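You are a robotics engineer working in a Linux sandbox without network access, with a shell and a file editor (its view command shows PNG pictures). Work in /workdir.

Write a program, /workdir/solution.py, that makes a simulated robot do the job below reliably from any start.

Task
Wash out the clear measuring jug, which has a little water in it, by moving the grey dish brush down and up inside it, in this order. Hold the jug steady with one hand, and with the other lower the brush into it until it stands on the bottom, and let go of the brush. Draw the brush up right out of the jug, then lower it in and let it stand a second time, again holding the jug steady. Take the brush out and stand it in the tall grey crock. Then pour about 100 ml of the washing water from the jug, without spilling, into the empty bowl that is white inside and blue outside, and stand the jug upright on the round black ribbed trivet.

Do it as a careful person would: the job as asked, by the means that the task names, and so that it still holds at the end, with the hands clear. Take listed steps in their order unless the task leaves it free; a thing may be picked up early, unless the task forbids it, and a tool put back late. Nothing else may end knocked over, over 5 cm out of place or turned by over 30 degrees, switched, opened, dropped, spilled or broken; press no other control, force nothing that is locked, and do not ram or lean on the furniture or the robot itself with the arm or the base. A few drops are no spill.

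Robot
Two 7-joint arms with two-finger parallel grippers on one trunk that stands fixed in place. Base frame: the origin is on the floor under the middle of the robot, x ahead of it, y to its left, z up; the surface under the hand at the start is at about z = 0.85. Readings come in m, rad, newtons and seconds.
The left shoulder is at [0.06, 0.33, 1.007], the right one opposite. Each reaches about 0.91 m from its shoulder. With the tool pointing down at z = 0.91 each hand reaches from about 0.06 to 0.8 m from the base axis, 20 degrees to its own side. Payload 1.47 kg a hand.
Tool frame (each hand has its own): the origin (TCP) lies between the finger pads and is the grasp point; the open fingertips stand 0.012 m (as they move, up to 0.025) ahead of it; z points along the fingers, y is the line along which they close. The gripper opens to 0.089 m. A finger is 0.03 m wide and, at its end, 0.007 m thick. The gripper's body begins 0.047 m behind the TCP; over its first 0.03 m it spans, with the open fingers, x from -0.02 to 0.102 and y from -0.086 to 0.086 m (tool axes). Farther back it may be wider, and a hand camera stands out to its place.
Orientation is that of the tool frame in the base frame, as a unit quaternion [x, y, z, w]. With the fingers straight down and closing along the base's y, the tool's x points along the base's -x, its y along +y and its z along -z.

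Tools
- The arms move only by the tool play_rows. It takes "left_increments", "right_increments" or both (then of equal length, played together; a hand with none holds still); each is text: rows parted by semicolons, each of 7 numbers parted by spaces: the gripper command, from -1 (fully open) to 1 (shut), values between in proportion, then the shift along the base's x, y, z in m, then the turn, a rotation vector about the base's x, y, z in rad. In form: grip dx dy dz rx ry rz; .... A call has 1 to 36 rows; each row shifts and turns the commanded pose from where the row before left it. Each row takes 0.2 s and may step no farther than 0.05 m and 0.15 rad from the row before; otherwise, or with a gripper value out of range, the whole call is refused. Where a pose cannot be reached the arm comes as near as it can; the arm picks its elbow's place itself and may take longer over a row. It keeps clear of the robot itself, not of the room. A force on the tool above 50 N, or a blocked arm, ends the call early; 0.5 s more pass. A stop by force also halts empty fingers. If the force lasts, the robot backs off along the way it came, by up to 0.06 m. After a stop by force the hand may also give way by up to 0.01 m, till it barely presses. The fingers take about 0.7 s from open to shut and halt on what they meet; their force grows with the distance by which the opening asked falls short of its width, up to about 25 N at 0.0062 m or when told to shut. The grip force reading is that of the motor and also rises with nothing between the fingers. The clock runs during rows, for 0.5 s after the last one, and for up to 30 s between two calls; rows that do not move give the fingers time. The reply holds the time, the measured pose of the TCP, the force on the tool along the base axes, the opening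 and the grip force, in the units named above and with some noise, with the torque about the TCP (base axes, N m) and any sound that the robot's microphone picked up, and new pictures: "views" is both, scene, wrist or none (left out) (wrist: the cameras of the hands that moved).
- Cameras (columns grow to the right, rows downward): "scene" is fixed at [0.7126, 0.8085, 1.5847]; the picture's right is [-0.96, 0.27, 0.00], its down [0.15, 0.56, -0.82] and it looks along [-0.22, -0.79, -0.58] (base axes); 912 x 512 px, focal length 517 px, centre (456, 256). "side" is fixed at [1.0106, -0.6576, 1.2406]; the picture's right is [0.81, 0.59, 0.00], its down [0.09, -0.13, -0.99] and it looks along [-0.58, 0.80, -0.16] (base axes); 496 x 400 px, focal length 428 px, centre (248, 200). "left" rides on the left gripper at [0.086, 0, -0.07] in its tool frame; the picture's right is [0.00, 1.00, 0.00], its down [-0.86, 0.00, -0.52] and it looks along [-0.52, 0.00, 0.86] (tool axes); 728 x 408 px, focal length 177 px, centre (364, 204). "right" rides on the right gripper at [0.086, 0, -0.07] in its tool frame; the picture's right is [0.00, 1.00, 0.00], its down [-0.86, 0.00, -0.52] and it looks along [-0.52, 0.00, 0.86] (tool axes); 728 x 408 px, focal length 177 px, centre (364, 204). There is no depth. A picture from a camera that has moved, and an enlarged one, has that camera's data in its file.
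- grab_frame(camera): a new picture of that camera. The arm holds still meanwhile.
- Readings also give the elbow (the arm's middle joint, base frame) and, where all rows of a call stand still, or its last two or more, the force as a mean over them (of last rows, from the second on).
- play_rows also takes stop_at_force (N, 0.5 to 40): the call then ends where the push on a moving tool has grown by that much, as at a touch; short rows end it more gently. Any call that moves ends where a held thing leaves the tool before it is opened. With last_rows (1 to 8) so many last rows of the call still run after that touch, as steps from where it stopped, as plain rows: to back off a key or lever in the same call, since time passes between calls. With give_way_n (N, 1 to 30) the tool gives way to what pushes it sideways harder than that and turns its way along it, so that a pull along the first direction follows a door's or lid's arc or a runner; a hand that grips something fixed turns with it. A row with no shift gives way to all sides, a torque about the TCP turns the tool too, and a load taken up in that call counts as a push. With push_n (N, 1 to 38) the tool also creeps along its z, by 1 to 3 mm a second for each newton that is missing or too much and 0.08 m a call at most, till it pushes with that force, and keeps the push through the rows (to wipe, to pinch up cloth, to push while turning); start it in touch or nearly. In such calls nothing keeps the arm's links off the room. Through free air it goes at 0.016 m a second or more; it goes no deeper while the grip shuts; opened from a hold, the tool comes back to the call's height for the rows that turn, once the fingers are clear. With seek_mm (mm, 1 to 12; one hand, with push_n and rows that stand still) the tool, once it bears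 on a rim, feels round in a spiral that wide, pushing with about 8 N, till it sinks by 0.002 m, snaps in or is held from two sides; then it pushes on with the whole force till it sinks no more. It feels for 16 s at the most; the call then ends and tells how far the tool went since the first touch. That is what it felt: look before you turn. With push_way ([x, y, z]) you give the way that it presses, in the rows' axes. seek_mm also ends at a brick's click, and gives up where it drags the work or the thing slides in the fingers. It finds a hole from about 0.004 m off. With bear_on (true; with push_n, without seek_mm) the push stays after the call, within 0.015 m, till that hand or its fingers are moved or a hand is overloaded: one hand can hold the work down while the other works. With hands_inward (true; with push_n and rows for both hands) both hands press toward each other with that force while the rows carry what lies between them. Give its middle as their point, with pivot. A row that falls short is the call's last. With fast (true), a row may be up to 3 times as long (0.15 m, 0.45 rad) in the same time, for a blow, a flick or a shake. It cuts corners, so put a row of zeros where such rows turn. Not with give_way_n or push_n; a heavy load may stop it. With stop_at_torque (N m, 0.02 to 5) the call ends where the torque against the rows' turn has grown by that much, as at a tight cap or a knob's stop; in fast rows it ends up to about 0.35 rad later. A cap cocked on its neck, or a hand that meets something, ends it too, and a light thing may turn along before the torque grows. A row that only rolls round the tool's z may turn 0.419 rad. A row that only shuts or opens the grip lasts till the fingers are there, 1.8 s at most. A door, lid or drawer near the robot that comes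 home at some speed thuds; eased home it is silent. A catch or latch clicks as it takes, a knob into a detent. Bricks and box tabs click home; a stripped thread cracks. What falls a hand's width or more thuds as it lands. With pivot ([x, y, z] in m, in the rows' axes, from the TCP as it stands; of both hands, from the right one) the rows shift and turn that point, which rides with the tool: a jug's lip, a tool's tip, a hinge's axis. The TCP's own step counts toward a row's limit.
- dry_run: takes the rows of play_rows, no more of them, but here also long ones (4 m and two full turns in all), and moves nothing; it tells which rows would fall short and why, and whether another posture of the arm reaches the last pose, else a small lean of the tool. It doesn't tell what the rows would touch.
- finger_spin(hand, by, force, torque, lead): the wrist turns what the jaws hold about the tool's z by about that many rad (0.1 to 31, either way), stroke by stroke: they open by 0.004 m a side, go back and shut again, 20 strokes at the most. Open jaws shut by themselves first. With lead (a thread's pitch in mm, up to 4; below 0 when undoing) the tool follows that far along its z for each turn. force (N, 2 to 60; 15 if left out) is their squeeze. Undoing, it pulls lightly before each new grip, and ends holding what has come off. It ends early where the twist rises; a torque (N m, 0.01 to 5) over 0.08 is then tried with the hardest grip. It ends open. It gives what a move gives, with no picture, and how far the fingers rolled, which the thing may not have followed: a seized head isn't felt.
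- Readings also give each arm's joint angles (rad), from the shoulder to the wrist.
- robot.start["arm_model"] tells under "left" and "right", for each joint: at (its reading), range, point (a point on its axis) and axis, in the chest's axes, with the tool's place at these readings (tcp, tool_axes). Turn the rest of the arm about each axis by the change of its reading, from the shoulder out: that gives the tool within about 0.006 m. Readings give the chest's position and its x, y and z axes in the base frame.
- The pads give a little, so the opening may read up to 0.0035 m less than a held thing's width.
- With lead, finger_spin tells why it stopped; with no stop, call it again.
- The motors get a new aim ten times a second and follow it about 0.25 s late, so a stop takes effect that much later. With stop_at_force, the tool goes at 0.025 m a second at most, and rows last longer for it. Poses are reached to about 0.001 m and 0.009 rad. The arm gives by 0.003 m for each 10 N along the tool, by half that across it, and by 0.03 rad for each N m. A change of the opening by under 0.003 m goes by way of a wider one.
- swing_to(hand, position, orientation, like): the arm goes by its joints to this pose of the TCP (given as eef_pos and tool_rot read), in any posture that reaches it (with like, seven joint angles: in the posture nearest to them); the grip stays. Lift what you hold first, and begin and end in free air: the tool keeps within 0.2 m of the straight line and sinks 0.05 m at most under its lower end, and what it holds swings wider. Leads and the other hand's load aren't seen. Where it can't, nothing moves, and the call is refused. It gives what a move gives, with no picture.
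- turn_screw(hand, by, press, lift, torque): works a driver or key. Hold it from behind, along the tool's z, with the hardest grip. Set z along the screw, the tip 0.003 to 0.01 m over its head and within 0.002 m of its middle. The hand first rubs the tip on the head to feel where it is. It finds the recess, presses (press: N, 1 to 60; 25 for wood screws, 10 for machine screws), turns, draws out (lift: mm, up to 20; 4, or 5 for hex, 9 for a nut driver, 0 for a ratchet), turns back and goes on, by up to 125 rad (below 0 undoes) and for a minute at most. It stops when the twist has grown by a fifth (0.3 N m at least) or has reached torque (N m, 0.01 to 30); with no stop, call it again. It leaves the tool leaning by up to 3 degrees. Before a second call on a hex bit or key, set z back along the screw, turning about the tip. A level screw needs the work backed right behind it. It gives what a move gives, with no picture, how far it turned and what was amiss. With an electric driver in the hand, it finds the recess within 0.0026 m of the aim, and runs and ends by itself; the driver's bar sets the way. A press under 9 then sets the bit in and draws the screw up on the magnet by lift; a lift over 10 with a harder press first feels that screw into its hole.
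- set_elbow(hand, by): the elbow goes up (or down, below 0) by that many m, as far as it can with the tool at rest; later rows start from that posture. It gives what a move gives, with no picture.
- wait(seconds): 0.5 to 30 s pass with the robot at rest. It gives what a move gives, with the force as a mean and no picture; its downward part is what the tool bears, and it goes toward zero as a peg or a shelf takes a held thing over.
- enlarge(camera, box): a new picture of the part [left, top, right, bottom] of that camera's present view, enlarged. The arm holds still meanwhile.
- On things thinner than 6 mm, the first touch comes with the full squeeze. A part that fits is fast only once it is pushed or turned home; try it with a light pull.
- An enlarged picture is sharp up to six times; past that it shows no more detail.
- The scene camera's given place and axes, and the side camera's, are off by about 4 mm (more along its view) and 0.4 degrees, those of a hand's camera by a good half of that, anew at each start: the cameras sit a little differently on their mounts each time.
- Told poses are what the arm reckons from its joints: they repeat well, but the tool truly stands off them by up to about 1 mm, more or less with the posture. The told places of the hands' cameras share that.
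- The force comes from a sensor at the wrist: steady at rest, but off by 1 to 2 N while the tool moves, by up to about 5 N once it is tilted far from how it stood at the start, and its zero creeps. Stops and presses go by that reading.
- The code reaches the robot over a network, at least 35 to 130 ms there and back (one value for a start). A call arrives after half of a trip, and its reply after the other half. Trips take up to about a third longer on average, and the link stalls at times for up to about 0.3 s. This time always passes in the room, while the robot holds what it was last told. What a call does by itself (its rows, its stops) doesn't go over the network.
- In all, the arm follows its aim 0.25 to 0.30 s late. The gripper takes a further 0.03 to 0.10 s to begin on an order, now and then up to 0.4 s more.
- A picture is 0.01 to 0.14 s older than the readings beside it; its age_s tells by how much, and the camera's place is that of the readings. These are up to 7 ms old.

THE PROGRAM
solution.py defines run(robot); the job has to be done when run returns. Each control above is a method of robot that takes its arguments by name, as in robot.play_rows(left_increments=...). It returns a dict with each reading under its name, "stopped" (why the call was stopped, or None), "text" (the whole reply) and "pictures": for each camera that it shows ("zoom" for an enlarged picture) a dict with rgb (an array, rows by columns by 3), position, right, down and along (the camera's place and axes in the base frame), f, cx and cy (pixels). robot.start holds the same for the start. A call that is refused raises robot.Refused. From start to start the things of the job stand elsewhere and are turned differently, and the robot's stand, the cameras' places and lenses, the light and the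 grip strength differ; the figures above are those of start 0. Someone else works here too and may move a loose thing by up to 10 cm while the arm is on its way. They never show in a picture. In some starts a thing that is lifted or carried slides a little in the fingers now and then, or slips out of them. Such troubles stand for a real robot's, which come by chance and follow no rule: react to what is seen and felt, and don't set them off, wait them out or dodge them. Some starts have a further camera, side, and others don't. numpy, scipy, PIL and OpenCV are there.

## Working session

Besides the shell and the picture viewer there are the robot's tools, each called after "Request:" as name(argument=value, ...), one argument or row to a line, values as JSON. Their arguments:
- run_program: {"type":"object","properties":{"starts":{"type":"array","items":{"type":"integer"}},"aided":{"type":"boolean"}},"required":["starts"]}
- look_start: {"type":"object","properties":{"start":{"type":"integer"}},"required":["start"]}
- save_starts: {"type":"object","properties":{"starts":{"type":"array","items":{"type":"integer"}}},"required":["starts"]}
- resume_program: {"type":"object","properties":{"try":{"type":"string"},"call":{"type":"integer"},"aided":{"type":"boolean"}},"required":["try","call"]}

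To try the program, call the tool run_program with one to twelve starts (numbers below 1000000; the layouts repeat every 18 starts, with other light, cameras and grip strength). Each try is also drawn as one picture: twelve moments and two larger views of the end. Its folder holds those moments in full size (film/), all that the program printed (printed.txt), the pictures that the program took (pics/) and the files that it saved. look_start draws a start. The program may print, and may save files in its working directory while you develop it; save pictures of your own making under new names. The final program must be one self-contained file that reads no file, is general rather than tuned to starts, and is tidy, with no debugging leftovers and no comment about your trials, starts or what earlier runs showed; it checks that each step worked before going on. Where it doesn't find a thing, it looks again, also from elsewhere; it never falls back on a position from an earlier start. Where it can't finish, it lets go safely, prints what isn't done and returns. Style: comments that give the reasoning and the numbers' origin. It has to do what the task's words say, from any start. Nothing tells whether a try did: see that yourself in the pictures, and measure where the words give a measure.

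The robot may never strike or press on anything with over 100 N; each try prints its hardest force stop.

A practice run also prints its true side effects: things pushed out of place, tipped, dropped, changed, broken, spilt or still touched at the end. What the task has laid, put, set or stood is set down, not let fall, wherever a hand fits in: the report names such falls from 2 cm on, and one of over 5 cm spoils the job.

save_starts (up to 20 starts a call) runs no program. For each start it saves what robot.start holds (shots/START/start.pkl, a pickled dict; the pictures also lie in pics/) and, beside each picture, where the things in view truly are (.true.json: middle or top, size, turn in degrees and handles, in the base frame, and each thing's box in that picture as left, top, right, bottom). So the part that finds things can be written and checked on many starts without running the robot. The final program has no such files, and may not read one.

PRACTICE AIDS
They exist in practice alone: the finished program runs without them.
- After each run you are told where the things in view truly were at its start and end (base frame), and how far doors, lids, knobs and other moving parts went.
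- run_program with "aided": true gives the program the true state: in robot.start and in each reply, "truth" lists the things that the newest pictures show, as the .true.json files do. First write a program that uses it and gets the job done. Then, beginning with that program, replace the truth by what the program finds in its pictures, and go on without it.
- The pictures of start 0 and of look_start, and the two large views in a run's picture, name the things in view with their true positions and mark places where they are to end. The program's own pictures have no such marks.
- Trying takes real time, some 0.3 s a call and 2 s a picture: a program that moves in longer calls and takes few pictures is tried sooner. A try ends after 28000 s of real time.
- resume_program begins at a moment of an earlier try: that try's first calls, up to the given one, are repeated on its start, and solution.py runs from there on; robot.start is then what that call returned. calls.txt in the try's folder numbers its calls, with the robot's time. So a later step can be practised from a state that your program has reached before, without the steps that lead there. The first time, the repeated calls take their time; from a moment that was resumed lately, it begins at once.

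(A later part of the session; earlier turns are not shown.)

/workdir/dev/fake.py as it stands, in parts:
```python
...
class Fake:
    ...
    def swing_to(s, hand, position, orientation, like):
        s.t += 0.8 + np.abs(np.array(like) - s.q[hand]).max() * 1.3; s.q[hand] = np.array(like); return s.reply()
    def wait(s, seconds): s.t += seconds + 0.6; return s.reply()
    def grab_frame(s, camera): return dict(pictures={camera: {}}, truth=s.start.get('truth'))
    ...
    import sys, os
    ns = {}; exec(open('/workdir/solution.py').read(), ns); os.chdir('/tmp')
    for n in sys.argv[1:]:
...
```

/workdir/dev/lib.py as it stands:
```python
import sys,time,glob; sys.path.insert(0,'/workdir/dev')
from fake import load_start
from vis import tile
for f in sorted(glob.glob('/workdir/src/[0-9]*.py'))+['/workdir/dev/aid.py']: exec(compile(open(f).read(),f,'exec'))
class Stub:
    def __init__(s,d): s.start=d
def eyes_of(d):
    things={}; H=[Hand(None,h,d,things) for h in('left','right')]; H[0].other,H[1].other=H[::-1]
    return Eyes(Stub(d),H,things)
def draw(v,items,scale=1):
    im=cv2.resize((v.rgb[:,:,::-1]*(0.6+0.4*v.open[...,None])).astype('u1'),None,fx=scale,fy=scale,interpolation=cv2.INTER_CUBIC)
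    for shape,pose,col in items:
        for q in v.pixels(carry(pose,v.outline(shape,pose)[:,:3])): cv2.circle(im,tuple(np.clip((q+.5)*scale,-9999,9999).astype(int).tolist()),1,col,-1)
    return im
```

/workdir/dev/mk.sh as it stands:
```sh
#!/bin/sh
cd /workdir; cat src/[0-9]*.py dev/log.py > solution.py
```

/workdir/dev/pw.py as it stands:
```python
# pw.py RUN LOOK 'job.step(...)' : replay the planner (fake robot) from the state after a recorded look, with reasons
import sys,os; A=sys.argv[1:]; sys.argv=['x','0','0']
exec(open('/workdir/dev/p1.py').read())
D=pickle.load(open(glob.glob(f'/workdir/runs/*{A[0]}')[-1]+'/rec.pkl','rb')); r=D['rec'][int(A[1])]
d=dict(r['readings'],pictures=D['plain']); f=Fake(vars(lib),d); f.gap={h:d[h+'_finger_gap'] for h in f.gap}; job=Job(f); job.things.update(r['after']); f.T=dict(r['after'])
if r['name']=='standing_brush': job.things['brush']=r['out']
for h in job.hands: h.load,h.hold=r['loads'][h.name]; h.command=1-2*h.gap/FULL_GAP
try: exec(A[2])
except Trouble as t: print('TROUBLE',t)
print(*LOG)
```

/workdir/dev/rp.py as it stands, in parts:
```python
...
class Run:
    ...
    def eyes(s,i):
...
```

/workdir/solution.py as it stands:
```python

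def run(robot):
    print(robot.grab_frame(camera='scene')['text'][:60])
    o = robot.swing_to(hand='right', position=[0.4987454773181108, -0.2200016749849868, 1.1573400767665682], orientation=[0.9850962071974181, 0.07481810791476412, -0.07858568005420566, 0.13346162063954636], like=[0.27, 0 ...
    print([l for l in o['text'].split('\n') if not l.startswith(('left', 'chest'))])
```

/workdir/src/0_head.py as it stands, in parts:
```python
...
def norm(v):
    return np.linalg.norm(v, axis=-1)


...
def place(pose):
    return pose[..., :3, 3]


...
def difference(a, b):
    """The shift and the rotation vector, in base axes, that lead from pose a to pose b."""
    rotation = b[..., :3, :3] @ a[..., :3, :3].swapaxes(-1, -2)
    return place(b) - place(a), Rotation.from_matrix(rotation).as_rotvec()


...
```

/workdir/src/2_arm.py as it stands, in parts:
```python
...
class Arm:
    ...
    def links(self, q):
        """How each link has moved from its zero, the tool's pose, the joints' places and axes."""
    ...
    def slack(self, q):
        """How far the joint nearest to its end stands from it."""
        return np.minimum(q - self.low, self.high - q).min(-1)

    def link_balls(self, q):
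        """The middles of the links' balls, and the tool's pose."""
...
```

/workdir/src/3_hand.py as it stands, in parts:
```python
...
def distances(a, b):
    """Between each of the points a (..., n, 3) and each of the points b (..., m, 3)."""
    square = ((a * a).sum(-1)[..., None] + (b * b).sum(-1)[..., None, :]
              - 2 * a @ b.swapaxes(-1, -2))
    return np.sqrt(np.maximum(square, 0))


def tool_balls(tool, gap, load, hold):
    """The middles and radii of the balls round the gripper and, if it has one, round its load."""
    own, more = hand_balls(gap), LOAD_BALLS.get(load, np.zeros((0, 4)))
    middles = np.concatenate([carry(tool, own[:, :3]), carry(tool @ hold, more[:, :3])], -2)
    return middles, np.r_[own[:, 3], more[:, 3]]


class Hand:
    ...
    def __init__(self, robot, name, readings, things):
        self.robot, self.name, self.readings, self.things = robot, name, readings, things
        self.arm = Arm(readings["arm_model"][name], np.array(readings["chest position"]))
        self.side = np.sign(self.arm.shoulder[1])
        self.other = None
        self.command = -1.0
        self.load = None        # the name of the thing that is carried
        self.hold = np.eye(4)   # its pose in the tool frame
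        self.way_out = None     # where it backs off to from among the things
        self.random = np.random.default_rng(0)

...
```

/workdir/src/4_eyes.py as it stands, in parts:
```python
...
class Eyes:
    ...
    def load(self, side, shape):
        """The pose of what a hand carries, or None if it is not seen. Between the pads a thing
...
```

```bash
cd /workdir; sh dev/mk.sh; cd dev; export OMP_NUM_THREADS=1; python3 - <<'E'
from rp import *
import re,ast
R=Run('015_start65'); e,r=R.eyes(11); out=[]
def feat(h,a,b):
    T=h.arm.links(np.linspace(a,b,30))[1]; m,ro=difference(T[:-1],T[1:]); M,RO=difference(T[0],T[-1])
    return [abs(a-b).max(),abs(a-b)[:4].max(),norm(m).sum(),norm(M),norm(ro).sum(),norm(RO)]
for f in glob.glob('/workdir/runs/01[235]_*/log.txt'):
    L=open(f).read().split('\n')
    for k,l in enumerate(L):
        if l.startswith('   swing') and k and L[k-1][:1].isdigit() and 'swing_to' in L[k-1] and L[k+2].split()[2]==L[k-1].split()[2]:
            a,b=[np.array(ast.literal_eval(x)) for x in re.findall(r'\[.*?\]',l)]; pb=np.array(ast.literal_eval(re.findall(r'\[.*?\]',L[k-3])[1]))
            if abs(pb-a).max()>.25: continue
            b=b+ast.literal_eval(L[k+1][7:])
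            out.append([float(L[k+2].split()[0])-float(L[k-1].split()[0])]+feat(e.hands['right'],a,b))
out.append([3.9]+feat(e.hands['right'],np.array([-0.15, 0.07, 0.48, 1.71, 1.43, 1.47, -1.78]),np.array([0.246, 0.169, 0.148, 1.271, -0.243, 1.93, 0.183])))
o=np.array(sorted(out)); np.set_printoptions(precision=2,suppress=True,linewidth=150); print(len(o),'dur dq dq1-4 len chord rotlen rot'); print(o[::4]); print(o[-6:])
E
```

```text
117 dur dq dq1-4 len chord rotlen rot
[[1.2  0.37 0.35 0.15 0.15 0.59 0.58]
 [1.4  0.47 0.47 0.14 0.13 0.16 0.12]
 [1.5  0.6  0.51 0.17 0.16 1.05 1.05]
 [1.5  0.69 0.67 0.22 0.2  0.96 0.96]
 [1.6  0.69 0.69 0.19 0.18 0.9  0.9 ]
 [1.6  0.73 0.67 0.34 0.32 1.28 1.27]
 [1.6  0.45 0.45 0.1  0.1  0.35 0.35]
 [1.6  0.65 0.25 0.21 0.21 0.58 0.57]
 [1.7  0.85 0.12 0.11 0.11 0.92 0.92]
 [1.7  0.66 0.36 0.13 0.13 0.51 0.51]
 [1.7  0.82 0.42 0.31 0.31 0.54 0.51]
 [1.7  0.76 0.76 0.25 0.22 1.05 1.05]
 [1.8  0.78 0.44 0.18 0.17 1.05 1.05]
 [1.8  0.88 0.88 0.08 0.07 0.74 0.74]
 [1.8  0.83 0.54 0.22 0.2  1.35 1.35]
 [1.9  1.02 0.46 0.06 0.06 1.51 1.51]
 [1.9  0.82 0.77 0.27 0.26 0.91 0.91]
 [1.9  0.97 0.76 0.22 0.21 1.52 1.52]
 [2.   0.93 0.27 0.25 0.25 1.17 1.15]
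 [2.   1.01 0.64 0.21 0.19 1.57 1.57]
 [2.1  0.33 0.21 0.23 0.23 0.5  0.5 ]
 [2.1  0.97 0.66 0.21 0.2  1.04 1.02]
 [2.2  1.23 1.13 0.3  0.3  1.6  1.59]
 [2.3  1.38 0.86 0.25 0.22 1.91 1.91]
 [2.4  1.33 1.06 0.32 0.31 1.57 1.56]
 [2.6  1.6  1.6  0.17 0.09 1.41 1.41]
 [2.7  0.72 0.72 0.25 0.21 1.08 1.05]
 [2.8  1.77 0.86 0.33 0.31 2.31 2.29]
 [3.8  1.75 0.83 0.23 0.2  1.94 1.67]
 [5.2  2.34 1.16 0.74 0.68 3.13 2.99]]
[[3.   1.19 0.84 0.5  0.44 1.5  1.35]
 [3.8  1.75 0.83 0.23 0.2  1.94 1.67]
 [3.9  1.96 0.44 0.35 0.29 2.6  2.34]
 [4.1  2.87 1.92 0.35 0.23 1.58 1.13]
 [4.7  3.43 0.89 0.27 0.22 1.98 1.52]
 [5.2  2.34 1.16 0.74 0.68 3.13 2.99]]
```

```bash
cd /workdir/dev; export OMP_NUM_THREADS=1; cat > sw.py <<'E'
# swings that took longer than the straight joint way would: sw.py GLOB
from rp import *
import re,ast
R=Run('015_start65'); e,r=R.eyes(11); out=[]
def feat(h,a,b):
    T=h.arm.links(np.linspace(a,b,30))[1]; line=np.linspace(place(T[0]),place(T[-1]),30); m,ro=difference(T[:-1],T[1:])
    return [abs(a-b).max(),norm(m).sum(),line[:,2].min()-T[:,2,3].min(),norm(place(T)-line).max(),line[:,2].min()-TABLE,norm(ro).sum()-norm(difference(T[0],T[-1])[1])]
for f in glob.glob(f'/workdir/runs/{sys.argv[1]}_*/log.txt'):
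    L=open(f).read().split('\n')
    for k,l in enumerate(L):
        if l.startswith('   swing') and k and L[k-1][:1].isdigit() and 'swing_to' in L[k-1] and L[k+2].split()[2]==L[k-1].split()[2]:
            a,b=[np.array(ast.literal_eval(x)) for x in re.findall(r'\[.*?\]',l)]; pb=np.array(ast.literal_eval(re.findall(r'\[.*?\]',L[k-3])[1]))
            if abs(pb+ast.literal_eval(L[k-2][7:])-a).max()>.03: continue
            off=np.array(ast.literal_eval(L[k+1][7:])); b=b+off; t=float(L[k+2].split()[0])-float(L[k-1].split()[0]); F=feat(e.hands['right'],a,b)
            out.append(([t-.6-F[0]/.8,t]+F+[abs(off).max()],f.split('/')[3],L[k+2].split()[0],L[k+2].split()[2][-40:]))
out.append(([.85,3.9]+feat(e.hands['right'],np.array([-0.15, 0.07, 0.48, 1.71, 1.43, 1.47, -1.78]),np.array([0.246, 0.169, 0.148, 1.271, -0.243, 1.93, 0.183])),'THE ONE'))
np.set_printoptions(precision=3,suppress=True,linewidth=150); print(len(out),'excess dur dq len sink offline low extrarot off')
for o in sorted(out)[::-1][:14]: print(np.array(o[0]),*o[1:])
print('by sink')
for o in sorted(out,key=lambda o:-o[0][4])[:6]: print(np.array(o[0]),*o[1:])
E
python3 sw.py '01[235]'
```

```text
121 excess dur dq len sink offline low extrarot off
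[1.675 5.2   2.34  0.737 0.    0.125 0.18  0.139 0.08 ] 015_start68 51.5 wash>stand_brush>bring_brush_over>travel
[1.313 3.2   1.03  0.347 0.003 0.091 0.499 0.016 0.01 ] 015_start54 55.2 wash>stand_brush>bring_brush_over>travel
[1.2   2.7   0.72  0.25  0.002 0.071 0.413 0.034 0.03 ] 013_start62 41.5 wash>stand_brush>bring_brush_over>travel
[1.087 2.1   0.33  0.233 0.    0.009 0.23  0.    0.01 ] 015_start68 78.0 h>take_brush>reach_standing_brush>travel
[1.012 3.8   1.75  0.225 0.021 0.066 0.377 0.266 0.05 ] 013_start65 94.7 away>stand_brush>bring_brush_over>travel
[0.95  2.    0.36  0.2   0.    0.01  0.146 0.001 0.03 ] 013_start55 30.2 wash>steady_jug>close_in_on_jug>travel
[0.913 3.    1.19  0.496 0.    0.113 0.315 0.147 0.7  ] 015_start54 52.0 wash>stand_brush>bring_brush_over>travel
[0.912 2.5   0.79  0.295 0.    0.043 0.379 0.011 0.03 ] 015_start68 231.5 put_jug_away>park>travel
[0.85  3.9   1.963 0.346 0.025 0.083 0.308 0.262] THE ONE
[0.825 2.6   0.94  0.292 0.    0.02  0.407 0.024 0.02 ] 012_start48 42.9 wash>stand_brush>bring_brush_over>travel
[0.775 2.5   0.9   0.33  0.    0.028 0.408 0.041 0.04 ] 015_start84 46.6 wash>stand_brush>bring_brush_over>travel
[0.463 2.2   0.91  0.271 0.002 0.025 0.347 0.015 0.15 ] 012_start50 49.0 wash>stand_brush>bring_brush_over>travel
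[0.463 2.6   1.23  0.24  0.    0.022 0.41  0.016 0.38 ] 015_start70 50.1 wash>stand_brush>bring_brush_over>travel
[0.45  2.3   1.    0.193 0.015 0.059 0.411 0.08  0.2  ] 015_start54 57.5 wash>stand_brush>bring_brush_over>travel
by sink
[0.85  3.9   1.963 0.346 0.025 0.083 0.308 0.262] THE ONE
[1.012 3.8   1.75  0.225 0.021 0.066 0.377 0.266 0.05 ] 013_start65 94.7 away>stand_brush>bring_brush_over>travel
[0.45  2.3   1.    0.193 0.015 0.059 0.411 0.08  0.2  ] 015_start54 57.5 wash>stand_brush>bring_brush_over>travel
[0.213 1.4   0.47  0.139 0.014 0.024 0.422 0.041 0.01 ] 013_start62 96.7 away>stand_brush>bring_brush_over>travel
[0.125 1.8   0.86  0.286 0.013 0.034 0.427 0.035 0.05 ] 015_start88 120.1 away>stand_brush>bring_brush_over>travel
[0.262 1.9   0.83  0.168 0.01  0.045 0.41  0.06  0.01 ] 013_start65 35.5 wash>stand_brush>bring_brush_over>travel
```

```bash
cd /workdir/dev; export OMP_NUM_THREADS=1; python3 - <<'E'
from rp import *
R=Run('015_start65'); e,r=R.eyes(11); h=e.hands['right']
a=h.q; L=np.array([0.27, 0.17, 0.12, 1.27, -0.24, 1.93, 0.18]); S=[]
for part in (.2,.4,.6,.8,1,.5,0,.5,1,0):
    q=a+(L-a)*part; T=h.arm.links(q)[1]; S.append((part,place(T).round(4).tolist(),Rotation.from_matrix(T[:3,:3]).as_quat().round(5).tolist(),q.round(3).tolist()))
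open('../solution.py','w').write(f'''
import numpy as np
def run(robot):
    for part, p, r, q in {S}:
        t = robot.wait(seconds=.5)['clock']
        o = robot.swing_to(hand='right', position=p, orientation=r, like=q)
        print(part, round(o['clock'] - t, 1), round(abs(np.array(o['right_joint angles']) - q).max(), 2), [(t['centre'], t['yaw']) for t in robot.grab_frame(camera='scene')['truth'] if 'crock' in t['name']] if part in (0, 1) else '')
''')
E
grep -B4 -A1 '^30.2 ' ../runs/013_start55/log.txt | cut -c1-120;  grep -B5 '^78.0 ' ../runs/015_start68/log.txt | cut -c1-120
```

```text
   off [-0.06, 0.0, 0.06, -0.0, 0.01, 0.01, -0.01]
28.2 swing_to wash>steady_jug>close_in_on_jug>travel gaps 0.0889 0.0247 F [0.0, -0.3, -0.1] [0.0, 0.3, -0.6]  
   swing [0.96, -0.14, -0.03, 1.97, -0.0, 1.43, -0.77] [0.84, -0.41, -0.16, 2.33, -0.3, 1.48, -0.71]
   off [-0.03, 0.01, 0.03, -0.0, 0.01, -0.0, -0.01]
30.2 swing_to wash>steady_jug>close_in_on_jug>travel gaps 0.0889 0.0247 F [-0.2, 0.2, -0.4] [-0.4, 0.5, -1.0]  
   swing [1.49, -1.13, -0.51, 1.58, -0.79, 2.48, -2.55] [1.62, -1.17, -1.41, 2.2, -0.22, 1.06, -1.34]
   swing [0.47, 0.54, 0.16, 1.35, 1.08, 1.2, -1.54] [0.45, 0.44, 0.51, 1.16, 0.95, 1.13, -1.53]
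   off [-0.01, 0.0, 0.02, -0.0, -0.01, -0.0, 0.01]
75.9 swing_to wash>take_brush>reach_standing_brush>travel gaps 0.0085 0.0495 F [0.9, -0.3, -1.5] [0.1, 0.5, 1.2]  
   swing [0.44, 0.44, 0.53, 1.16, 0.94, 1.13, -1.52] [0.29, 0.65, 0.55, 1.18, 0.6, 1.16, -1.24]
   off [0.0, -0.0, -0.01, -0.0, 0.01, 0.0, -0.0]
78.0 swing_to wash>take_brush>reach_standing_brush>travel gaps 0.0085 0.0495 F [0.9, 0.2, -0.9] [0.4, 0.2, 0.9]  
```

Request:
resume_program(
  try="015_start65",
  call=68,
  aided=true,
)

```text
start 65: the program ran to its end; ended at 139 s after 24 calls; force stops 0; side effects: dish brush is still touched; picture: runs/018_start65/film.png
truly, at the start (base frame, m): measuring jug middle [0.46, 0.053, 0.922], turned -146.0 degrees; dish brush middle [0.361, -0.311, 0.87], turned -177.0 degrees; utensil crock middle [0.54, -0.124, 0.93], turned 89.0 degrees; cereal bowl middle [0.262, 0.264, 0.884], turned 10.0 degrees; trivet top [0.751, 0.22, 0.868], turned 108.0 degrees
truly, at the end (base frame, m): measuring jug middle [0.46, 0.052, 0.922], turned -145.0 degrees; dish brush middle [0.478, 0.04, 1.182], turned -50.0 degrees; utensil crock middle [0.54, -0.124, 0.93], turned 89.0 degrees; cereal bowl middle [0.262, 0.264, 0.884], turned 10.0 degrees; trivet top [0.751, 0.22, 0.868], turned 108.0 degrees
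0.2 1.2 0.06 
0.4 1.2 0.12 
0.6 1.3 0.02 
0.8 1.3 0.05 
1 1.4 0.08 [([0.54, -0.124, 0.93], 89.0)]
0.5 2.0 0.12 
0 2.1 0.03 [([0.54, -0.124, 0.93], 89.0)]
0.5 1.9 0.12 
1 2.0 0.1 [([0.54, -0.124, 0.93], 89.0)]
0 3.8 0.1 [([0.54, -0.124, 0.93], 89.0)]
```

```bash
cd /workdir; sh dev/mk.sh; cd dev; export OMP_NUM_THREADS=1; grep ' load ' ../runs/01[1235]_*/log.txt | wc -l; grep ' load .*None' ../runs/01[1235]_*/log.txt | cut -c1-120; grep -c 'near_last_place.*pose' ../runs/015_*/log.txt | cut -d: -f2 | xargs;  grep 'near_last_place.*None' ../runs/015_*/log.txt | cut -c1-130; grep -B22 -m1 recover ../runs/015_start70/log.txt | cut -c1-130; grep -B3 -m1 recover ../runs/015_start79/log.txt | cut -c1-130
```

```text
248
../runs/015_start65/log.txt:   look 13 load ['right'] ['scene', 'left', 'right'] 1.4s None
3 3 2 3 3 4 4 3 3 4 3 3
101.5 play_rows wash>stand_brush>back_off>move gaps 0.0072 0.05 F [-1.3, -0.5, -1.0] [-0.7, 1.1, 0.9]  
103.1 wait wash>stand_brush gaps 0.0072 0.05 F [-1.3, -0.4, -0.8] [-0.4, 1.4, 1.1]  
   look 12 standing_brush ['jug'] ['scene', 'left', 'right'] 2.1s pose
106.7 play_rows recover>set_gap gaps 0.0072 0.058 F [-1.3, -0.2, -0.9] [-0.6, 1.3, 1.0]  
```

```bash
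cd /workdir/dev; export OMP_NUM_THREADS=1; sed -n 22,60p ../runs/015_start70/log.txt | cut -c1-110;  WHY=reach_standing_brush python3 pw.py 015_start79 12 'job.brush_seen_in="jug"; job.steadied=True; job.take_brush()' | cut -c1-700;  R=.25 python3 rp.py 015_start79 7 8 11 12
```

```text
44.8 play_rows wash>steady_jug>grip>set_gap gaps 0.0081 0.0248 F [-0.6, 0.2, 0.5] [0.0, 0.6, -0.5]  
   swing [-0.18, -0.7, 0.46, 2.51, 0.48, 1.24, 1.83] [-0.2, -0.45, 0.38, 2.16, 0.41, 0.24, 0.6]
   off [0.01, 0.0, -0.01, -0.0, -0.01, 0.0, 0.0]
47.5 swing_to wash>stand_brush>bring_brush_over>travel gaps 0.0081 0.0248 F [0.1, 0.0, 0.8] [0.6, 1.2, -1.1]  
   swing [-0.19, -0.45, 0.37, 2.16, 0.4, 0.24, 0.61] [0.15, -0.11, 0.58, 2.11, 0.6, -0.36, -0.48]
   off [0.38, 0.02, -0.34, -0.02, 0.11, -0.02, -0.14]
50.1 swing_to wash>stand_brush>bring_brush_over>travel gaps 0.0081 0.0248 F [-0.4, 0.0, 0.4] [0.9, 1.5, -2.0] 
   swing [0.54, -0.09, 0.24, 2.09, 0.72, -0.39, -0.62] [-0.62, -0.03, 0.92, 1.94, -1.17, -0.52, 1.09]
   swing [0.54, -0.09, 0.24, 2.09, 0.72, -0.39, -0.62] [0.56, -0.14, 0.02, 1.87, 1.17, 0.1, -1.52]
   swing [0.54, -0.09, 0.24, 2.09, 0.72, -0.39, -0.62] [0.45, -0.2, -0.01, 1.82, 1.2, 0.33, -0.93]
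   swing [0.54, -0.09, 0.24, 2.09, 0.72, -0.39, -0.62] [0.22, -0.1, 0.53, 2.1, 0.64, -0.37, -0.52]
   off [0.09, 0.0, -0.08, -0.0, 0.01, -0.0, -0.01]
52.2 swing_to wash>stand_brush>bring_brush_over>travel gaps 0.0081 0.0248 F [-0.7, -0.2, 1.1] [0.6, 1.7, -2.0]
   look 7 load ['right'] ['scene', 'right'] 1.0s pose
54.4 play_rows wash>stand_brush>bring_brush_over>move gaps 0.0081 0.0248 F [-0.5, 0.0, 0.6] [1.1, 1.3, -1.9]  
61.1 play_rows wash>stand_brush>feel_way_to>move gaps 0.0081 0.0248 F [-0.9, -0.2, 0.4] [1.3, 1.1, -1.5]  
64.2 play_rows wash>stand_brush>move gaps 0.0081 0.0248 F [-0.5, 0.0, 1.4] [0.6, 2.1, -1.1]  
66.2 play_rows wash>stand_brush>touch_down>move gaps 0.0081 0.0248 F [0.1, -0.8, 1.1] [-0.2, 1.8, -0.7] stoppe
67.6 play_rows wash>stand_brush>let_go>set_gap gaps 0.0081 0.05 F [-0.3, -0.8, 0.9] [0.6, 1.5, -0.7]  
68.8 play_rows wash>stand_brush>back_off>move gaps 0.0081 0.05 F [-0.9, -0.3, 0.9] [0.6, 1.9, -0.9]  
70.4 wait wash>stand_brush gaps 0.0081 0.05 F [-0.2, -0.2, 0.3] [0.7, 1.6, -1.0]  
   look 8 standing_brush ['jug'] ['scene', 'left', 'right'] 2.0s pose
74.7 play_rows wash>take_brush>reach_standing_brush>move gaps 0.0081 0.05 F [-1.0, -0.1, 0.9] [0.3, 0.9, 0.2] 
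77.3 play_rows wash>take_brush>reach_standing_brush>feel_way_to>move gaps 0.0081 0.05 F [-0.3, -0.5, 0.6] [0.0
78.7 play_rows wash>take_brush>take>grip>set_gap gaps 0.0081 0.0251 F [-0.4, -0.3, 0.7] [0.3, 1.0, 0.2]  
82.4 play_rows wash>take_brush>move gaps 0.0081 0.0251 F [0.4, -0.3, 0.6] [0.3, 1.1, -1.0]  
83.3 play_rows wash>stand_brush>bring_brush_over>move gaps 0.0081 0.0251 F [-0.2, -0.2, 0.8] [1.2, 1.2, -1.1] 
   look 9 load ['right'] ['scene', 'right'] 0.9s pose
85.3 play_rows wash>stand_brush>bring_brush_over>move gaps 0.0081 0.0251 F [-0.8, 0.4, 1.0] [1.5, 1.3, -1.1]  
92.0 play_rows wash>stand_brush>feel_way_to>move gaps 0.0081 0.0251 F [0.0, -0.4, 0.7] [1.2, 1.4, -1.7]  
95.1 play_rows wash>stand_brush>move gaps 0.0081 0.0251 F [-0.3, 0.4, 0.2] [0.1, 0.8, -0.9]  
96.8 play_rows wash>stand_brush>touch_down>move gaps 0.0081 0.0251 F [-0.1, -0.5, 0.6] [0.1, 1.9, -0.1] stoppe
98.3 play_rows wash>stand_brush>let_go>set_gap gaps 0.0081 0.05 F [-0.6, -0.4, 0.5] [0.4, 0.6, -0.1]  
99.5 play_rows wash>stand_brush>back_off>move gaps 0.0081 0.05 F [-0.8, -0.2, 0.6] [0.7, 1.3, 0.0]  
101.1 wait wash>stand_brush gaps 0.0081 0.05 F [-0.2, 0.0, 0.8] [0.6, 1.1, -0.4]  
   look 10 standing_brush ['jug'] ['scene', 'left', 'right'] 1.9s pose
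104.6 play_rows put_brush_away>take_brush>reach_standing_brush>move gaps 0.0081 0.05 F [-1.4, -0.1, 0.5] [0.1,
108.0 play_rows put_brush_away>take_brush>reach_standing_brush>feel_way_to>move gaps 0.0081 0.05 F [-0.8, -0.1
109.5 play_rows put_brush_away>take_brush>take>grip>set_gap gaps 0.0081 0.0248 F [-0.4, 0.3, 0.7] [0.2, 0.9, 0
[((2, 'other arm', 20), 74), ((0, 'other arm', 3), 17), ((0, 'other arm', 9), 13), ((0, 'other arm', 5), 6), ((0, 'other arm', 2), 6), ((0, 'other arm', 10), 2), ((1, 'other arm', 5), 1), ((1, 'other arm', 2), 1)]
TROUBLE the right hand cannot get to the brush
reach_st:
7 locate jug 0.3s 0.38 x0 1/1  [0 2 0] yaw -47/-44 tilt 0.0/0 
8 near_l jug 0.3s 0.37 x0 1/1  [-24  10   0] yaw -170/-44 tilt 0.0/0 | before [0 2 0] yaw -47/-44 tilt 0.0/0
11 load brush 0.5s 0.41 x0 1/1  [-1 -1  1] yaw -173/-179 tilt 92.3/93 | before [0 3 1] yaw 136/-179 tilt 93.2/93
12 standi brush 2.2s 0.43 x2 2/3  [-1 -1  1] yaw -32/-33 tilt 64.5/68 | before [ -5 -13   3] yaw -30/-33 tilt 58.4/68
```

View /workdir/view/z.png

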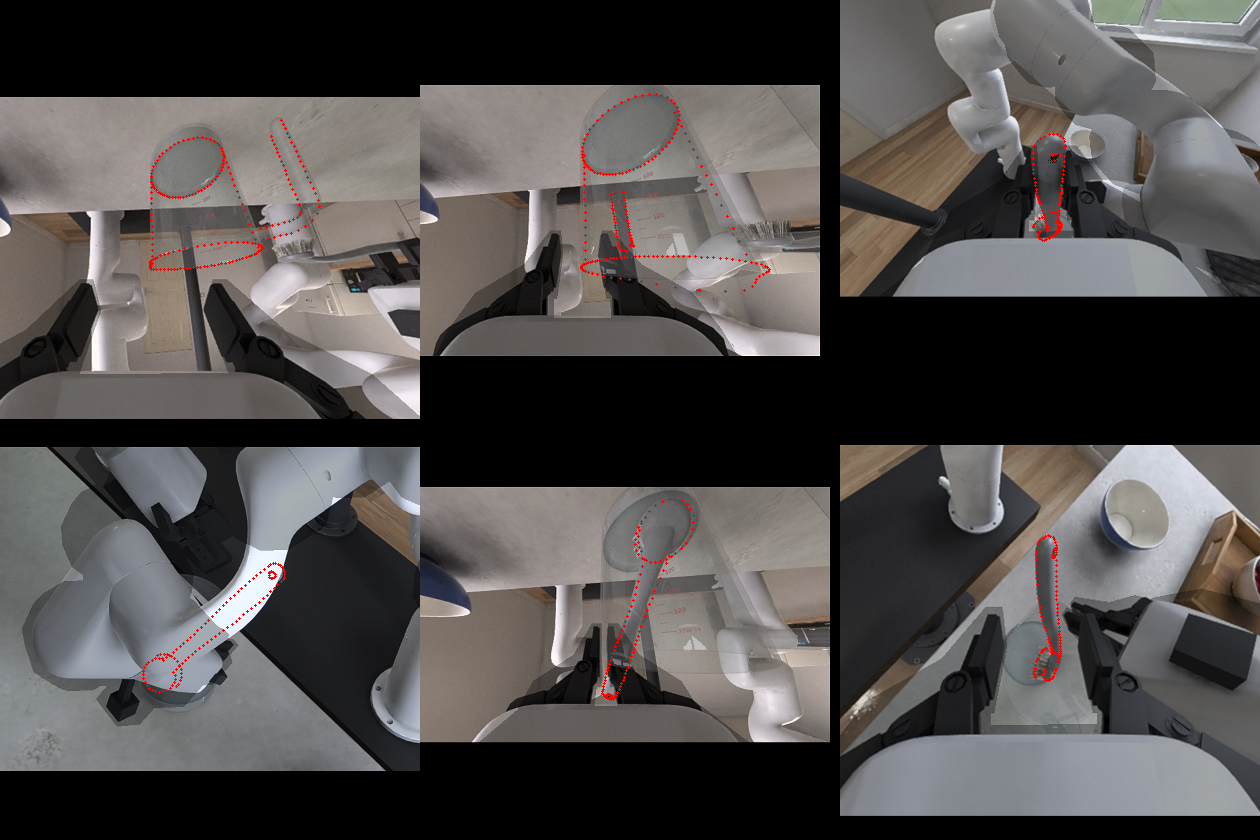

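```bash
cd /workdir/dev; export OMP_NUM_THREADS=1; cat > sw2.py <<'E'
from rp import *
import re,ast
R=Run('015_start65'); e,r=R.eyes(11); out=[]; A=e.hands['right'].arm; ref=[]
for f in glob.glob(f'/workdir/runs/{sys.argv[1]}_*/log.txt'):
    L=open(f).read().split('\n')
    for k,l in enumerate(L):
        if l.startswith('   swing'):
            a,b=[np.array(ast.literal_eval(x)) for x in re.findall(r'\[.*?\]',l)]
            if not L[k+1].startswith('   off'): ref.append((f.split('/')[3],k,L[k+1][:150] if 'REFUSED' in L[k+1] else '')); continue
            off=np.array(ast.literal_eval(L[k+1][7:])); out.append((round(norm(A.link_balls(b+off)[0]-A.link_balls(b)[0]).max(),3),abs(off).max(),f.split('/')[3],b.tolist(),off.tolist()))
print(len(out),'refused',ref)
for o in sorted(out)[::-1][:10]: print(*o)
print('off>.3:',sum(o[1]>.3 for o in out),'off>.12:',sum(o[1]>.12 for o in out))
E
python3 sw2.py '01[1235]'
```

```text
433 refused [('012_start42', 18, ''), ('015_start71', 29, ''), ('015_start70', 28, ''), ('015_start70', 29, ''), ('015_start70', 30, ''), ('012_start50', 27, ''), ('012_start50', 125, ''), ('015_start78', 22, '')]
0.209 2.07 013_start68 [-0.54, 0.94, 1.76, 2.03, -0.09, -0.27, -0.84] [-0.32, -0.76, -0.06, -0.18, 2.07, 0.79, -1.38]
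0.183 3.0 012_start50 [0.16, 0.14, 0.57, 2.02, -0.55, -0.67, 0.39] [-0.53, -0.27, 0.6, -0.17, 3.0, 1.05, -2.73]
0.171 2.57 013_start68 [-0.19, 0.14, 0.42, 1.92, -0.39, -0.4, 0.59] [-1.48, -0.38, 1.5, -0.26, 2.57, 0.58, -2.26]
0.157 0.63 013_start64 [-1.8, -1.12, 0.46, 1.68, 0.64, 2.42, 2.07] [0.63, 0.26, 0.04, 0.07, -0.21, -0.3, 0.49]
0.155 0.91 012_start50 [-1.36, 1.0, 2.02, 1.7, -0.45, 0.86, -0.49] [-0.32, -0.54, -0.13, -0.01, 0.91, 0.01, -0.56]
0.139 0.56 015_start86 [-1.72, -1.09, 0.47, 1.69, 0.62, 2.38, 2.13] [0.56, 0.23, 0.02, 0.06, -0.19, -0.25, 0.42]
0.124 0.5 013_start65 [-1.67, -1.06, 0.48, 1.7, 0.61, 2.35, 2.18] [0.5, 0.21, 0.01, 0.05, -0.18, -0.22, 0.38]
0.123 0.62 012_start43 [1.48, -0.93, -0.92, 1.94, -0.22, 0.86, -0.6] [-0.42, 0.34, 0.12, -0.01, 0.62, 0.04, -0.42]
0.119 0.46 012_start48 [1.42, -1.16, -0.4, 1.7, -0.62, 2.47, -2.4] [-0.46, 0.18, -0.06, 0.06, 0.12, -0.23, -0.38]
0.116 0.47 015_start70 [-1.63, -1.05, 0.49, 1.7, 0.6, 2.33, 2.21] [0.47, 0.19, 0.0, 0.05, -0.16, -0.2, 0.35]
off>.3: 28 off>.12: 42
```

```bash
cd /workdir/dev; export OMP_NUM_THREADS=1; cat > sw3.py <<'E'
from rp import *
import re,ast
out=[]
for f in sorted(glob.glob(f'/workdir/runs/{sys.argv[1]}_*/log.txt')):
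    L=open(f).read().split('\n'); R=Run(f.split('/')[3]); e,r=R.eyes(0); H=e.hands; Q={k:h.q for k,h in H.items()}
    for k,l in enumerate(L):
        if l.startswith('   look'): Q={h:np.array(R.rec[int(l.split()[1])]['readings'][h+'_joint angles']) for h in H}
        if l.startswith('   swing'):
            a,b=[np.array(ast.literal_eval(x)) for x in re.findall(r'\[.*?\]',l)]
            n=min(Q,key=lambda h:norm(Q[h]-a)); h=H[n]; o=h.other
            off=np.array(ast.literal_eval(L[k+1][7:])) if L[k+1].startswith('   off') else None
            def B(h,q):
                m,t=h.arm.link_balls(q); m2,r2=tool_balls(t,FULL_GAP,None,np.eye(4)); return np.vstack([m,m2]),np.r_[LINK_BALLS[:,4],r2]
            mo,ro=B(o,Q[o.name]); oth=[(distances(B(h,q)[0],mo)-ro-ro[:,None]).min() for q in np.linspace(a,b,12)]
            m,rr=B(h,b); pole=(np.hypot(m[:,0]+.1,m[:,1])-rr)[5:].min()
            _,t,P,A=h.arm.links(b); J=np.c_[np.cross(A,place(t)-P),A]; sv=np.linalg.svd(J)[1][-1]
            out.append(dict(off=9 if off is None else abs(off).max(),run=f.split('/')[3],k=k,n=n,a=a,b=b,oth=oth[-1],path=min(oth),pole=pole,sv=sv,elb=(m[7]-[0,0,TABLE])*[1,h.side,1],slack=h.arm.slack(b)))
            if off is not None: Q[n]=b+off
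pickle.dump(out,open('/tmp/sw.pkl','wb')); np.set_printoptions(precision=2,suppress=True,linewidth=170)
for o in sorted(out,key=lambda o:-o['off'])[:int(sys.argv[2])]: print('%.1f'%o['off'],o['run'][1:3]+o['run'][9:],o['n'][0],o['b'],'other %.3f path %.3f pole %.2f sv %.3f'%(o['oth'],o['path'],o['pole'],o['sv']),o['elb'])
ok=[o for o in out if o['off']<.12]
for k in('oth','path','pole','sv'): print(k,np.round(sorted(o[k] for o in ok)[:12],3).tolist())
print('q6',sorted(float(o['b'][5]) for o in ok)[:14]); print('elbow y',np.sort([o['elb'][1] for o in ok])[:10])
E
python3 sw3.py '01[1235]' 36
```

```text
9.0 1242 r [ 2.03 -1.19 -1.1   2.22 -0.66  0.24 -0.33] other 0.082 path 0.082 pole 0.46 sv 0.185 [0.22 0.55 0.29]
9.0 1250 r [-0.52  0.82  1.54  1.92 -0.93 -0.3   0.07] other 0.090 path 0.083 pole 0.41 sv 0.106 [0.27 0.39 0.36]
9.0 1250 r [-1.01  0.03  1.51  1.38 -0.02  0.79 -0.42] other 0.309 path 0.309 pole 0.25 sv 0.009 [0.11 0.31 0.45]
9.0 1570 r [-0.62 -0.03  0.92  1.94 -1.17 -0.52  1.09] other 0.096 path 0.082 pole 0.25 sv 0.064 [0.1  0.31 0.45]
9.0 1570 r [ 0.56 -0.14  0.02  1.87  1.17  0.1  -1.52] other 0.156 path 0.082 pole 0.24 sv 0.069 [0.07 0.32 0.45]
9.0 1570 r [ 0.45 -0.2  -0.01  1.82  1.2   0.33 -0.93] other 0.232 path 0.082 pole 0.24 sv 0.117 [0.05 0.33 0.45]
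9.0 1571 r [-0.83  0.68  1.7   1.96 -0.21 -0.11 -0.47] other 0.082 path 0.082 pole 0.40 sv 0.130 [0.22 0.43 0.39]
9.0 1578 r [ 2.03 -1.2  -1.11  2.21 -0.67  0.25 -0.34] other 0.083 path 0.083 pole 0.46 sv 0.185 [0.22 0.55 0.28]
3.0 1250 r [ 0.16  0.14  0.57  2.02 -0.55 -0.67  0.39] other 0.084 path 0.084 pole 0.25 sv 0.103 [0.14 0.29 0.44]
2.6 1368 r [-0.19  0.14  0.42  1.92 -0.39 -0.4   0.59] other 0.375 path 0.342 pole 0.29 sv 0.058 [0.15 0.33 0.44]
2.1 1368 r [-0.54  0.94  1.76  2.03 -0.09 -0.27 -0.84] other 0.093 path 0.093 pole 0.42 sv 0.164 [0.28 0.4  0.34]
0.9 1250 r [-1.36  1.    2.02  1.7  -0.45  0.86 -0.49] other 0.493 path 0.062 pole 0.44 sv 0.144 [0.15 0.55 0.33]
0.7 1554 r [-1.1   0.84  2.12  1.58 -0.5  -0.04 -0.59] other 0.303 path 0.135 pole 0.43 sv 0.125 [0.19 0.49 0.37]
0.6 1364 r [-1.8  -1.12  0.46  1.68  0.64  2.42  2.07] other 0.115 path 0.115 pole 0.19 sv 0.156 [0.14 0.1  0.33]
0.6 1243 r [ 1.48 -0.93 -0.92  1.94 -0.22  0.86 -0.6 ] other 0.431 path 0.068 pole 0.42 sv 0.160 [0.08 0.55 0.36]
0.6 1354 r [-1.26  0.89  1.9   1.59 -0.25  0.87 -0.68] other 0.484 path 0.157 pole 0.43 sv 0.126 [0.17 0.52 0.35]
0.6 1586 r [-1.72 -1.09  0.47  1.69  0.62  2.38  2.13] other 0.260 path 0.260 pole 0.18 sv 0.157 [0.12 0.1  0.33]
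0.5 1365 r [-1.67 -1.06  0.48  1.7   0.61  2.35  2.18] other 0.264 path 0.264 pole 0.17 sv 0.158 [0.11 0.1  0.34]
0.5 1122 r [-1.63 -1.05  0.49  1.7   0.6   2.33  2.21] other 0.332 path 0.332 pole 0.16 sv 0.158 [0.1  0.1  0.34]
0.5 1362 r [-1.64 -1.05  0.49  1.7   0.6   2.34  2.2 ] other 0.265 path 0.265 pole 0.16 sv 0.158 [0.1  0.1  0.34]
0.5 1368 r [-1.64 -1.05  0.49  1.7   0.6   2.34  2.2 ] other 0.265 path 0.265 pole 0.16 sv 0.158 [0.1  0.1  0.34]
0.5 1570 r [-1.63 -1.05  0.49  1.7   0.6   2.33  2.21] other 0.264 path 0.264 pole 0.16 sv 0.158 [0.1  0.1  0.34]
0.5 1248 r [ 1.42 -1.16 -0.4   1.7  -0.62  2.47 -2.4 ] other 0.511 path 0.376 pole 0.43 sv 0.158 [0.04 0.58 0.32]
0.5 1369 r [-1.62 -1.04  0.49  1.71  0.59  2.33  2.22] other 0.267 path 0.267 pole 0.16 sv 0.159 [0.1  0.1  0.34]
0.5 1122 l [ 1.42 -1.16 -0.4   1.7  -0.62  2.47 -2.4 ] other 0.404 path 0.308 pole 0.43 sv 0.158 [0.04 0.58 0.32]
0.5 1248 l [ 1.46 -1.09 -0.51  1.64 -0.7   2.4  -2.49] other 0.361 path 0.092 pole 0.43 sv 0.152 [0.06 0.57 0.33]
0.5 1253 r [ 1.41 -1.15 -0.41  1.7  -0.62  2.46 -2.41] other 0.491 path 0.417 pole 0.43 sv 0.158 [0.04 0.58 0.32]
0.5 1363 r [-1.62 -1.04  0.49  1.71  0.59  2.33  2.22] other 0.267 path 0.267 pole 0.16 sv 0.159 [0.1  0.1  0.34]
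0.5 153 r [-1.62 -1.04  0.49  1.71  0.59  2.33  2.22] other 0.333 path 0.333 pole 0.16 sv 0.158 [0.1  0.1  0.34]
0.4 1242 r [ 1.4  -1.15 -0.41  1.7  -0.61  2.46 -2.42] other 0.504 path 0.381 pole 0.43 sv 0.158 [0.04 0.58 0.32]
0.4 1243 r [ 1.41 -1.15 -0.41  1.7  -0.61  2.46 -2.41] other 0.524 path 0.478 pole 0.43 sv 0.158 [0.04 0.58 0.32]
0.4 1365 l [ 1.37 -1.14 -0.42  1.71 -0.61  2.44 -2.44] other 0.398 path 0.369 pole 0.43 sv 0.159 [0.03 0.58 0.32]
0.4 1369 l [ 1.57 -1.04 -0.49  1.7  -0.6   2.33 -2.28] other 0.304 path 0.094 pole 0.43 sv 0.158 [0.08 0.56 0.34]
0.4 1565 l [ 1.37 -1.14 -0.42  1.71 -0.61  2.44 -2.44] other 0.396 path 0.365 pole 0.43 sv 0.159 [0.03 0.58 0.32]
0.4 1570 r [ 0.15 -0.11  0.58  2.11  0.6  -0.36 -0.48] other 0.083 path 0.083 pole 0.22 sv 0.036 [0.07 0.3  0.45]
0.3 1368 r [ 0.87 -0.02 -0.14  1.87  2.05  0.67 -2.12] other 0.093 path 0.093 pole 0.23 sv 0.167 [0.09 0.3  0.45]
oth [-0.009, 0.015, 0.025, 0.028, 0.029, 0.033, 0.04, 0.044, 0.045, 0.048, 0.052, 0.055]
path [-0.009, -0.006, -0.002, 0.0, 0.004, 0.006, 0.012, 0.014, 0.015, 0.015, 0.02, 0.021]
pole [0.125, 0.128, 0.129, 0.131, 0.133, 0.134, 0.134, 0.139, 0.141, 0.141, 0.141, 0.147]
sv [0.037, 0.039, 0.039, 0.042, 0.044, 0.048, 0.049, 0.05, 0.052, 0.057, 0.057, 0.062]
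q6 [-0.45, -0.38, -0.37, -0.14, 0.05, 0.07, 0.09, 0.11, 0.11, 0.14, 0.17, 0.17, 0.18, 0.19]
elbow y [0.1  0.1  0.1  0.1  0.1  0.1  0.11 0.11 0.11 0.15]
```

```bash
cd /workdir/dev; export OMP_NUM_THREADS=1; grep ' 50.1 s' ../runs/015_start70/calls.txt; cat > /tmp/e7.py <<'E'


def run(robot):
    import pickle
    D = pickle.load(open('/workdir/runs/015_start70/rec.pkl', 'rb'))['rec'][0]['readings'] if 0 else MODEL
    arm = Arm(D['arm_model']['right'], np.array(D['chest position']))
    o = robot.start
    def go(q, tag):
        nonlocal o
        a = np.array(o['right_joint angles']); T = arm.links(np.linspace(a, q, 20))[1]; t = o['clock']
        sink = min(T[0, 2, 3], T[-1, 2, 3]) - T[:, 2, 3].min()
        try: o = robot.swing_to(hand='right', position=place(T[-1]).tolist(), orientation=Rotation.from_matrix(T[-1, :3, :3]).as_quat().tolist(), like=list(q))
        except robot.Refused as e: print(tag, 'sink %.3f REFUSED' % sink, str(e)[:260]); return
        b = np.array(o['right_joint angles'])
        print(tag, 'sink %.3f excess %.1f off %.2f' % (sink, o['clock'] - t - .7 - abs(a - b).max() / .8, abs(b - q).max()), end='; ')
    q0 = np.array(o['right_joint angles'])
    for q in ([0.56, -0.14, 0.02, 1.87, 1.17, 0.1, -1.52], [-0.62, -0.03, 0.92, 1.94, -1.17, -0.52, 1.09]):
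        go(np.array(q), '\nwhole')
        for p in np.linspace(q0, q, 4)[1:]: go(p, '')
        for p in np.linspace(q, q0, 4)[1:]: go(p, 'b')
    for p in np.linspace(q0, [-0.18, -0.7, 0.46, 2.51, 0.48, 1.24, 1.83], 5)[1:]: go(p, 'c')
E
python3 - <<'E'
import pickle,lib,glob
D=pickle.load(open('/workdir/runs/015_start70/rec.pkl','rb'))['rec'][0]['readings']
open('/workdir/solution.py','w').write(''.join(open(f).read() for f in sorted(glob.glob('/workdir/src/[0-2]*.py')))+'MODEL = '+repr({k:D[k] for k in('arm_model','chest position')})+open('/tmp/e7.py').read())
E
```

```text
31 50.1 s swing_to
```

Request:
resume_program(
  try="015_start70",
  call=31,
  aided=true,
)

```text
start 70: the program ran to its end; ended at 75 s after 18 calls; force stops 0; side effects: measuring jug is still touched; picture: runs/019_start70/film.png
truly, at the start (base frame, m): measuring jug middle [0.585, 0.048, 0.922], turned 2.0 degrees; dish brush middle [0.36, -0.095, 0.87], turned 78.0 degrees; utensil crock middle [0.561, -0.12, 0.93], turned -148.0 degrees; cereal bowl middle [0.327, 0.3, 0.884], turned -128.0 degrees; trivet top [0.743, 0.298, 0.868], turned -16.0 degrees
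truly, at the end (base frame, m): measuring jug middle [0.583, 0.047, 0.923], turned 1.0 degrees; dish brush middle [0.709, 0.0, 0.863], turned 56.0 degrees; utensil crock middle [0.561, -0.12, 0.93], turned -148.0 degrees; cereal bowl middle [0.327, 0.3, 0.884], turned -128.0 degrees; trivet top [0.743, 0.298, 0.868], turned -16.0 degrees; wooden bowl middle [0.78, -0.05, 0.882], turned -90.0 degrees; trivet middle [0.743, 0.298, 0.859], turned -16.0 degrees; tablespoon middle [0.67, -0.305, 0.859], turned 4.0 degrees; cereal tin lid middle [0.995, 0.2, 0.989], turned -84.0 degrees; cereal tin middle [0.995, 0.2, 0.92], turned -84.0 degrees

whole sink 0.000 REFUSED it found no way there; nothing moved
 sink 0.000 excess 0.4 off 0.17;  sink 0.000 excess 0.0 off 0.03;  sink 0.000 excess 0.1 off 0.08; b sink 0.000 excess 0.9 off 0.07; b sink 0.000 excess 1.0 off 0.15; b sink 0.000 excess 0.1 off 0.02; 
whole sink 0.000 REFUSED it found no way there; nothing moved
 sink 0.000 excess 0.1 off 0.05;  sink 0.000 excess 0.1 off 0.13;  sink 0.000 excess 0.1 off 0.49; b sink 0.000 excess 0.0 off 0.15; b sink 0.000 excess 0.1 off 0.03; b sink 0.000 excess 0.1 off 0.03; c sink 0.000 excess 0.0 off 0.04; c sink 0.000 excess 0.2 off 0.05; c sink 0.000 excess 0.1 off 0.01; c sink 0.000 excess 0.0 off 0.01;
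```

```bash
cd /workdir; python3 - <<'E'
s=open('solution.py').read()
s=s.replace("abs(b - q).max()), end='; ')","abs(b - q).max()), o['clock'], o['right_finger_gap'], o['right_finger_force'], o['stopped'] or '', o.get('heard') or '', np.round(o['left_wrist_force'], 0).tolist())").replace("'sink %.3f excess %.1f off %.2f' % (sink, ","'ex %.1f off %.2f' % (")
open('solution.py','w').write(s)
E
```

```text
(no output)
```

Request:
resume_program(
  try="015_start70",
  call=31,
  aided=true,
)

```text
start 70: the program ran to its end; ended at 75 s after 18 calls; force stops 0; side effects: measuring jug is still touched; picture: runs/020_start70/film.png
truly, at the start (base frame, m): measuring jug middle [0.585, 0.048, 0.922], turned 2.0 degrees; dish brush middle [0.36, -0.095, 0.87], turned 78.0 degrees; utensil crock middle [0.561, -0.12, 0.93], turned -148.0 degrees; cereal bowl middle [0.327, 0.3, 0.884], turned -128.0 degrees; trivet top [0.743, 0.298, 0.868], turned -16.0 degrees
truly, at the end (base frame, m): measuring jug middle [0.583, 0.048, 0.923], turned 1.0 degrees; dish brush middle [0.405, -0.067, 0.87], turned 108.0 degrees; utensil crock middle [0.561, -0.12, 0.93], turned -148.0 degrees; cereal bowl middle [0.327, 0.3, 0.884], turned -128.0 degrees; trivet top [0.743, 0.298, 0.868], turned -16.0 degrees; wooden bowl middle [0.78, -0.05, 0.882], turned -90.0 degrees; trivet middle [0.743, 0.298, 0.859], turned -16.0 degrees; tablespoon middle [0.67, -0.305, 0.859], turned 4.0 degrees; cereal tin lid middle [0.995, 0.2, 0.989], turned -84.0 degrees; cereal tin middle [0.995, 0.2, 0.92], turned -84.0 degrees

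whole sink 0.000 REFUSED it found no way there; nothing moved
 ex 0.5 off 0.13 51.5 0.0248 22.8   [-0.0, -0.0, 0.0]
 ex 0.9 off 0.01 53.6 0.0248 22.9   [-0.0, -0.0, 1.0]
 ex 0.1 off 0.06 54.8 0.0248 22.7   [0.0, -0.0, 1.0]
b ex 0.8 off 0.02 56.7 0.0248 22.6   [-0.0, 0.0, 1.0]
b ex 0.3 off 0.14 57.9 0.0248 23.0   [-0.0, 0.0, 1.0]
b ex 0.1 off 0.19 59.2 0.0248 22.7   [1.0, -1.0, 1.0]

whole sink 0.000 REFUSED it found no way there; nothing moved
 ex 0.1 off 0.03 60.8 0.0248 23.1   [-0.0, -0.0, 1.0]
 ex 0.1 off 0.09 62.4 0.0248 22.6   [-0.0, -0.0, 2.0]
 ex -0.0 off 0.45 63.9 0.0248 22.4   [-0.0, 0.0, 0.0]
b ex 0.2 off 0.11 65.6 0.0248 23.2   [-0.0, 0.0, 0.0]
b ex 0.1 off 0.04 67.1 0.0248 22.1   [-1.0, -0.0, 2.0]
b ex 0.1 off 0.00 68.7 0.0248 22.5   [1.0, -0.0, 0.0]
c ex 0.0 off 0.04 70.2 0.0281 22.3   [-5.0, 10.0, 0.0]
c ex 0.0 off 0.02 71.7 0.0235 23.0   [-0.0, 11.0, 0.0]
c ex 0.2 off 0.16 73.2 0.0 17.0 stopped (right hand): the held thing left the tool; the commanded pose is now the measured one  [0.0, -0.0, 1.0]
c ex 0.0 off 0.00 74.9 0.0 17.0   [-0.0, 0.0, 0.0]
```

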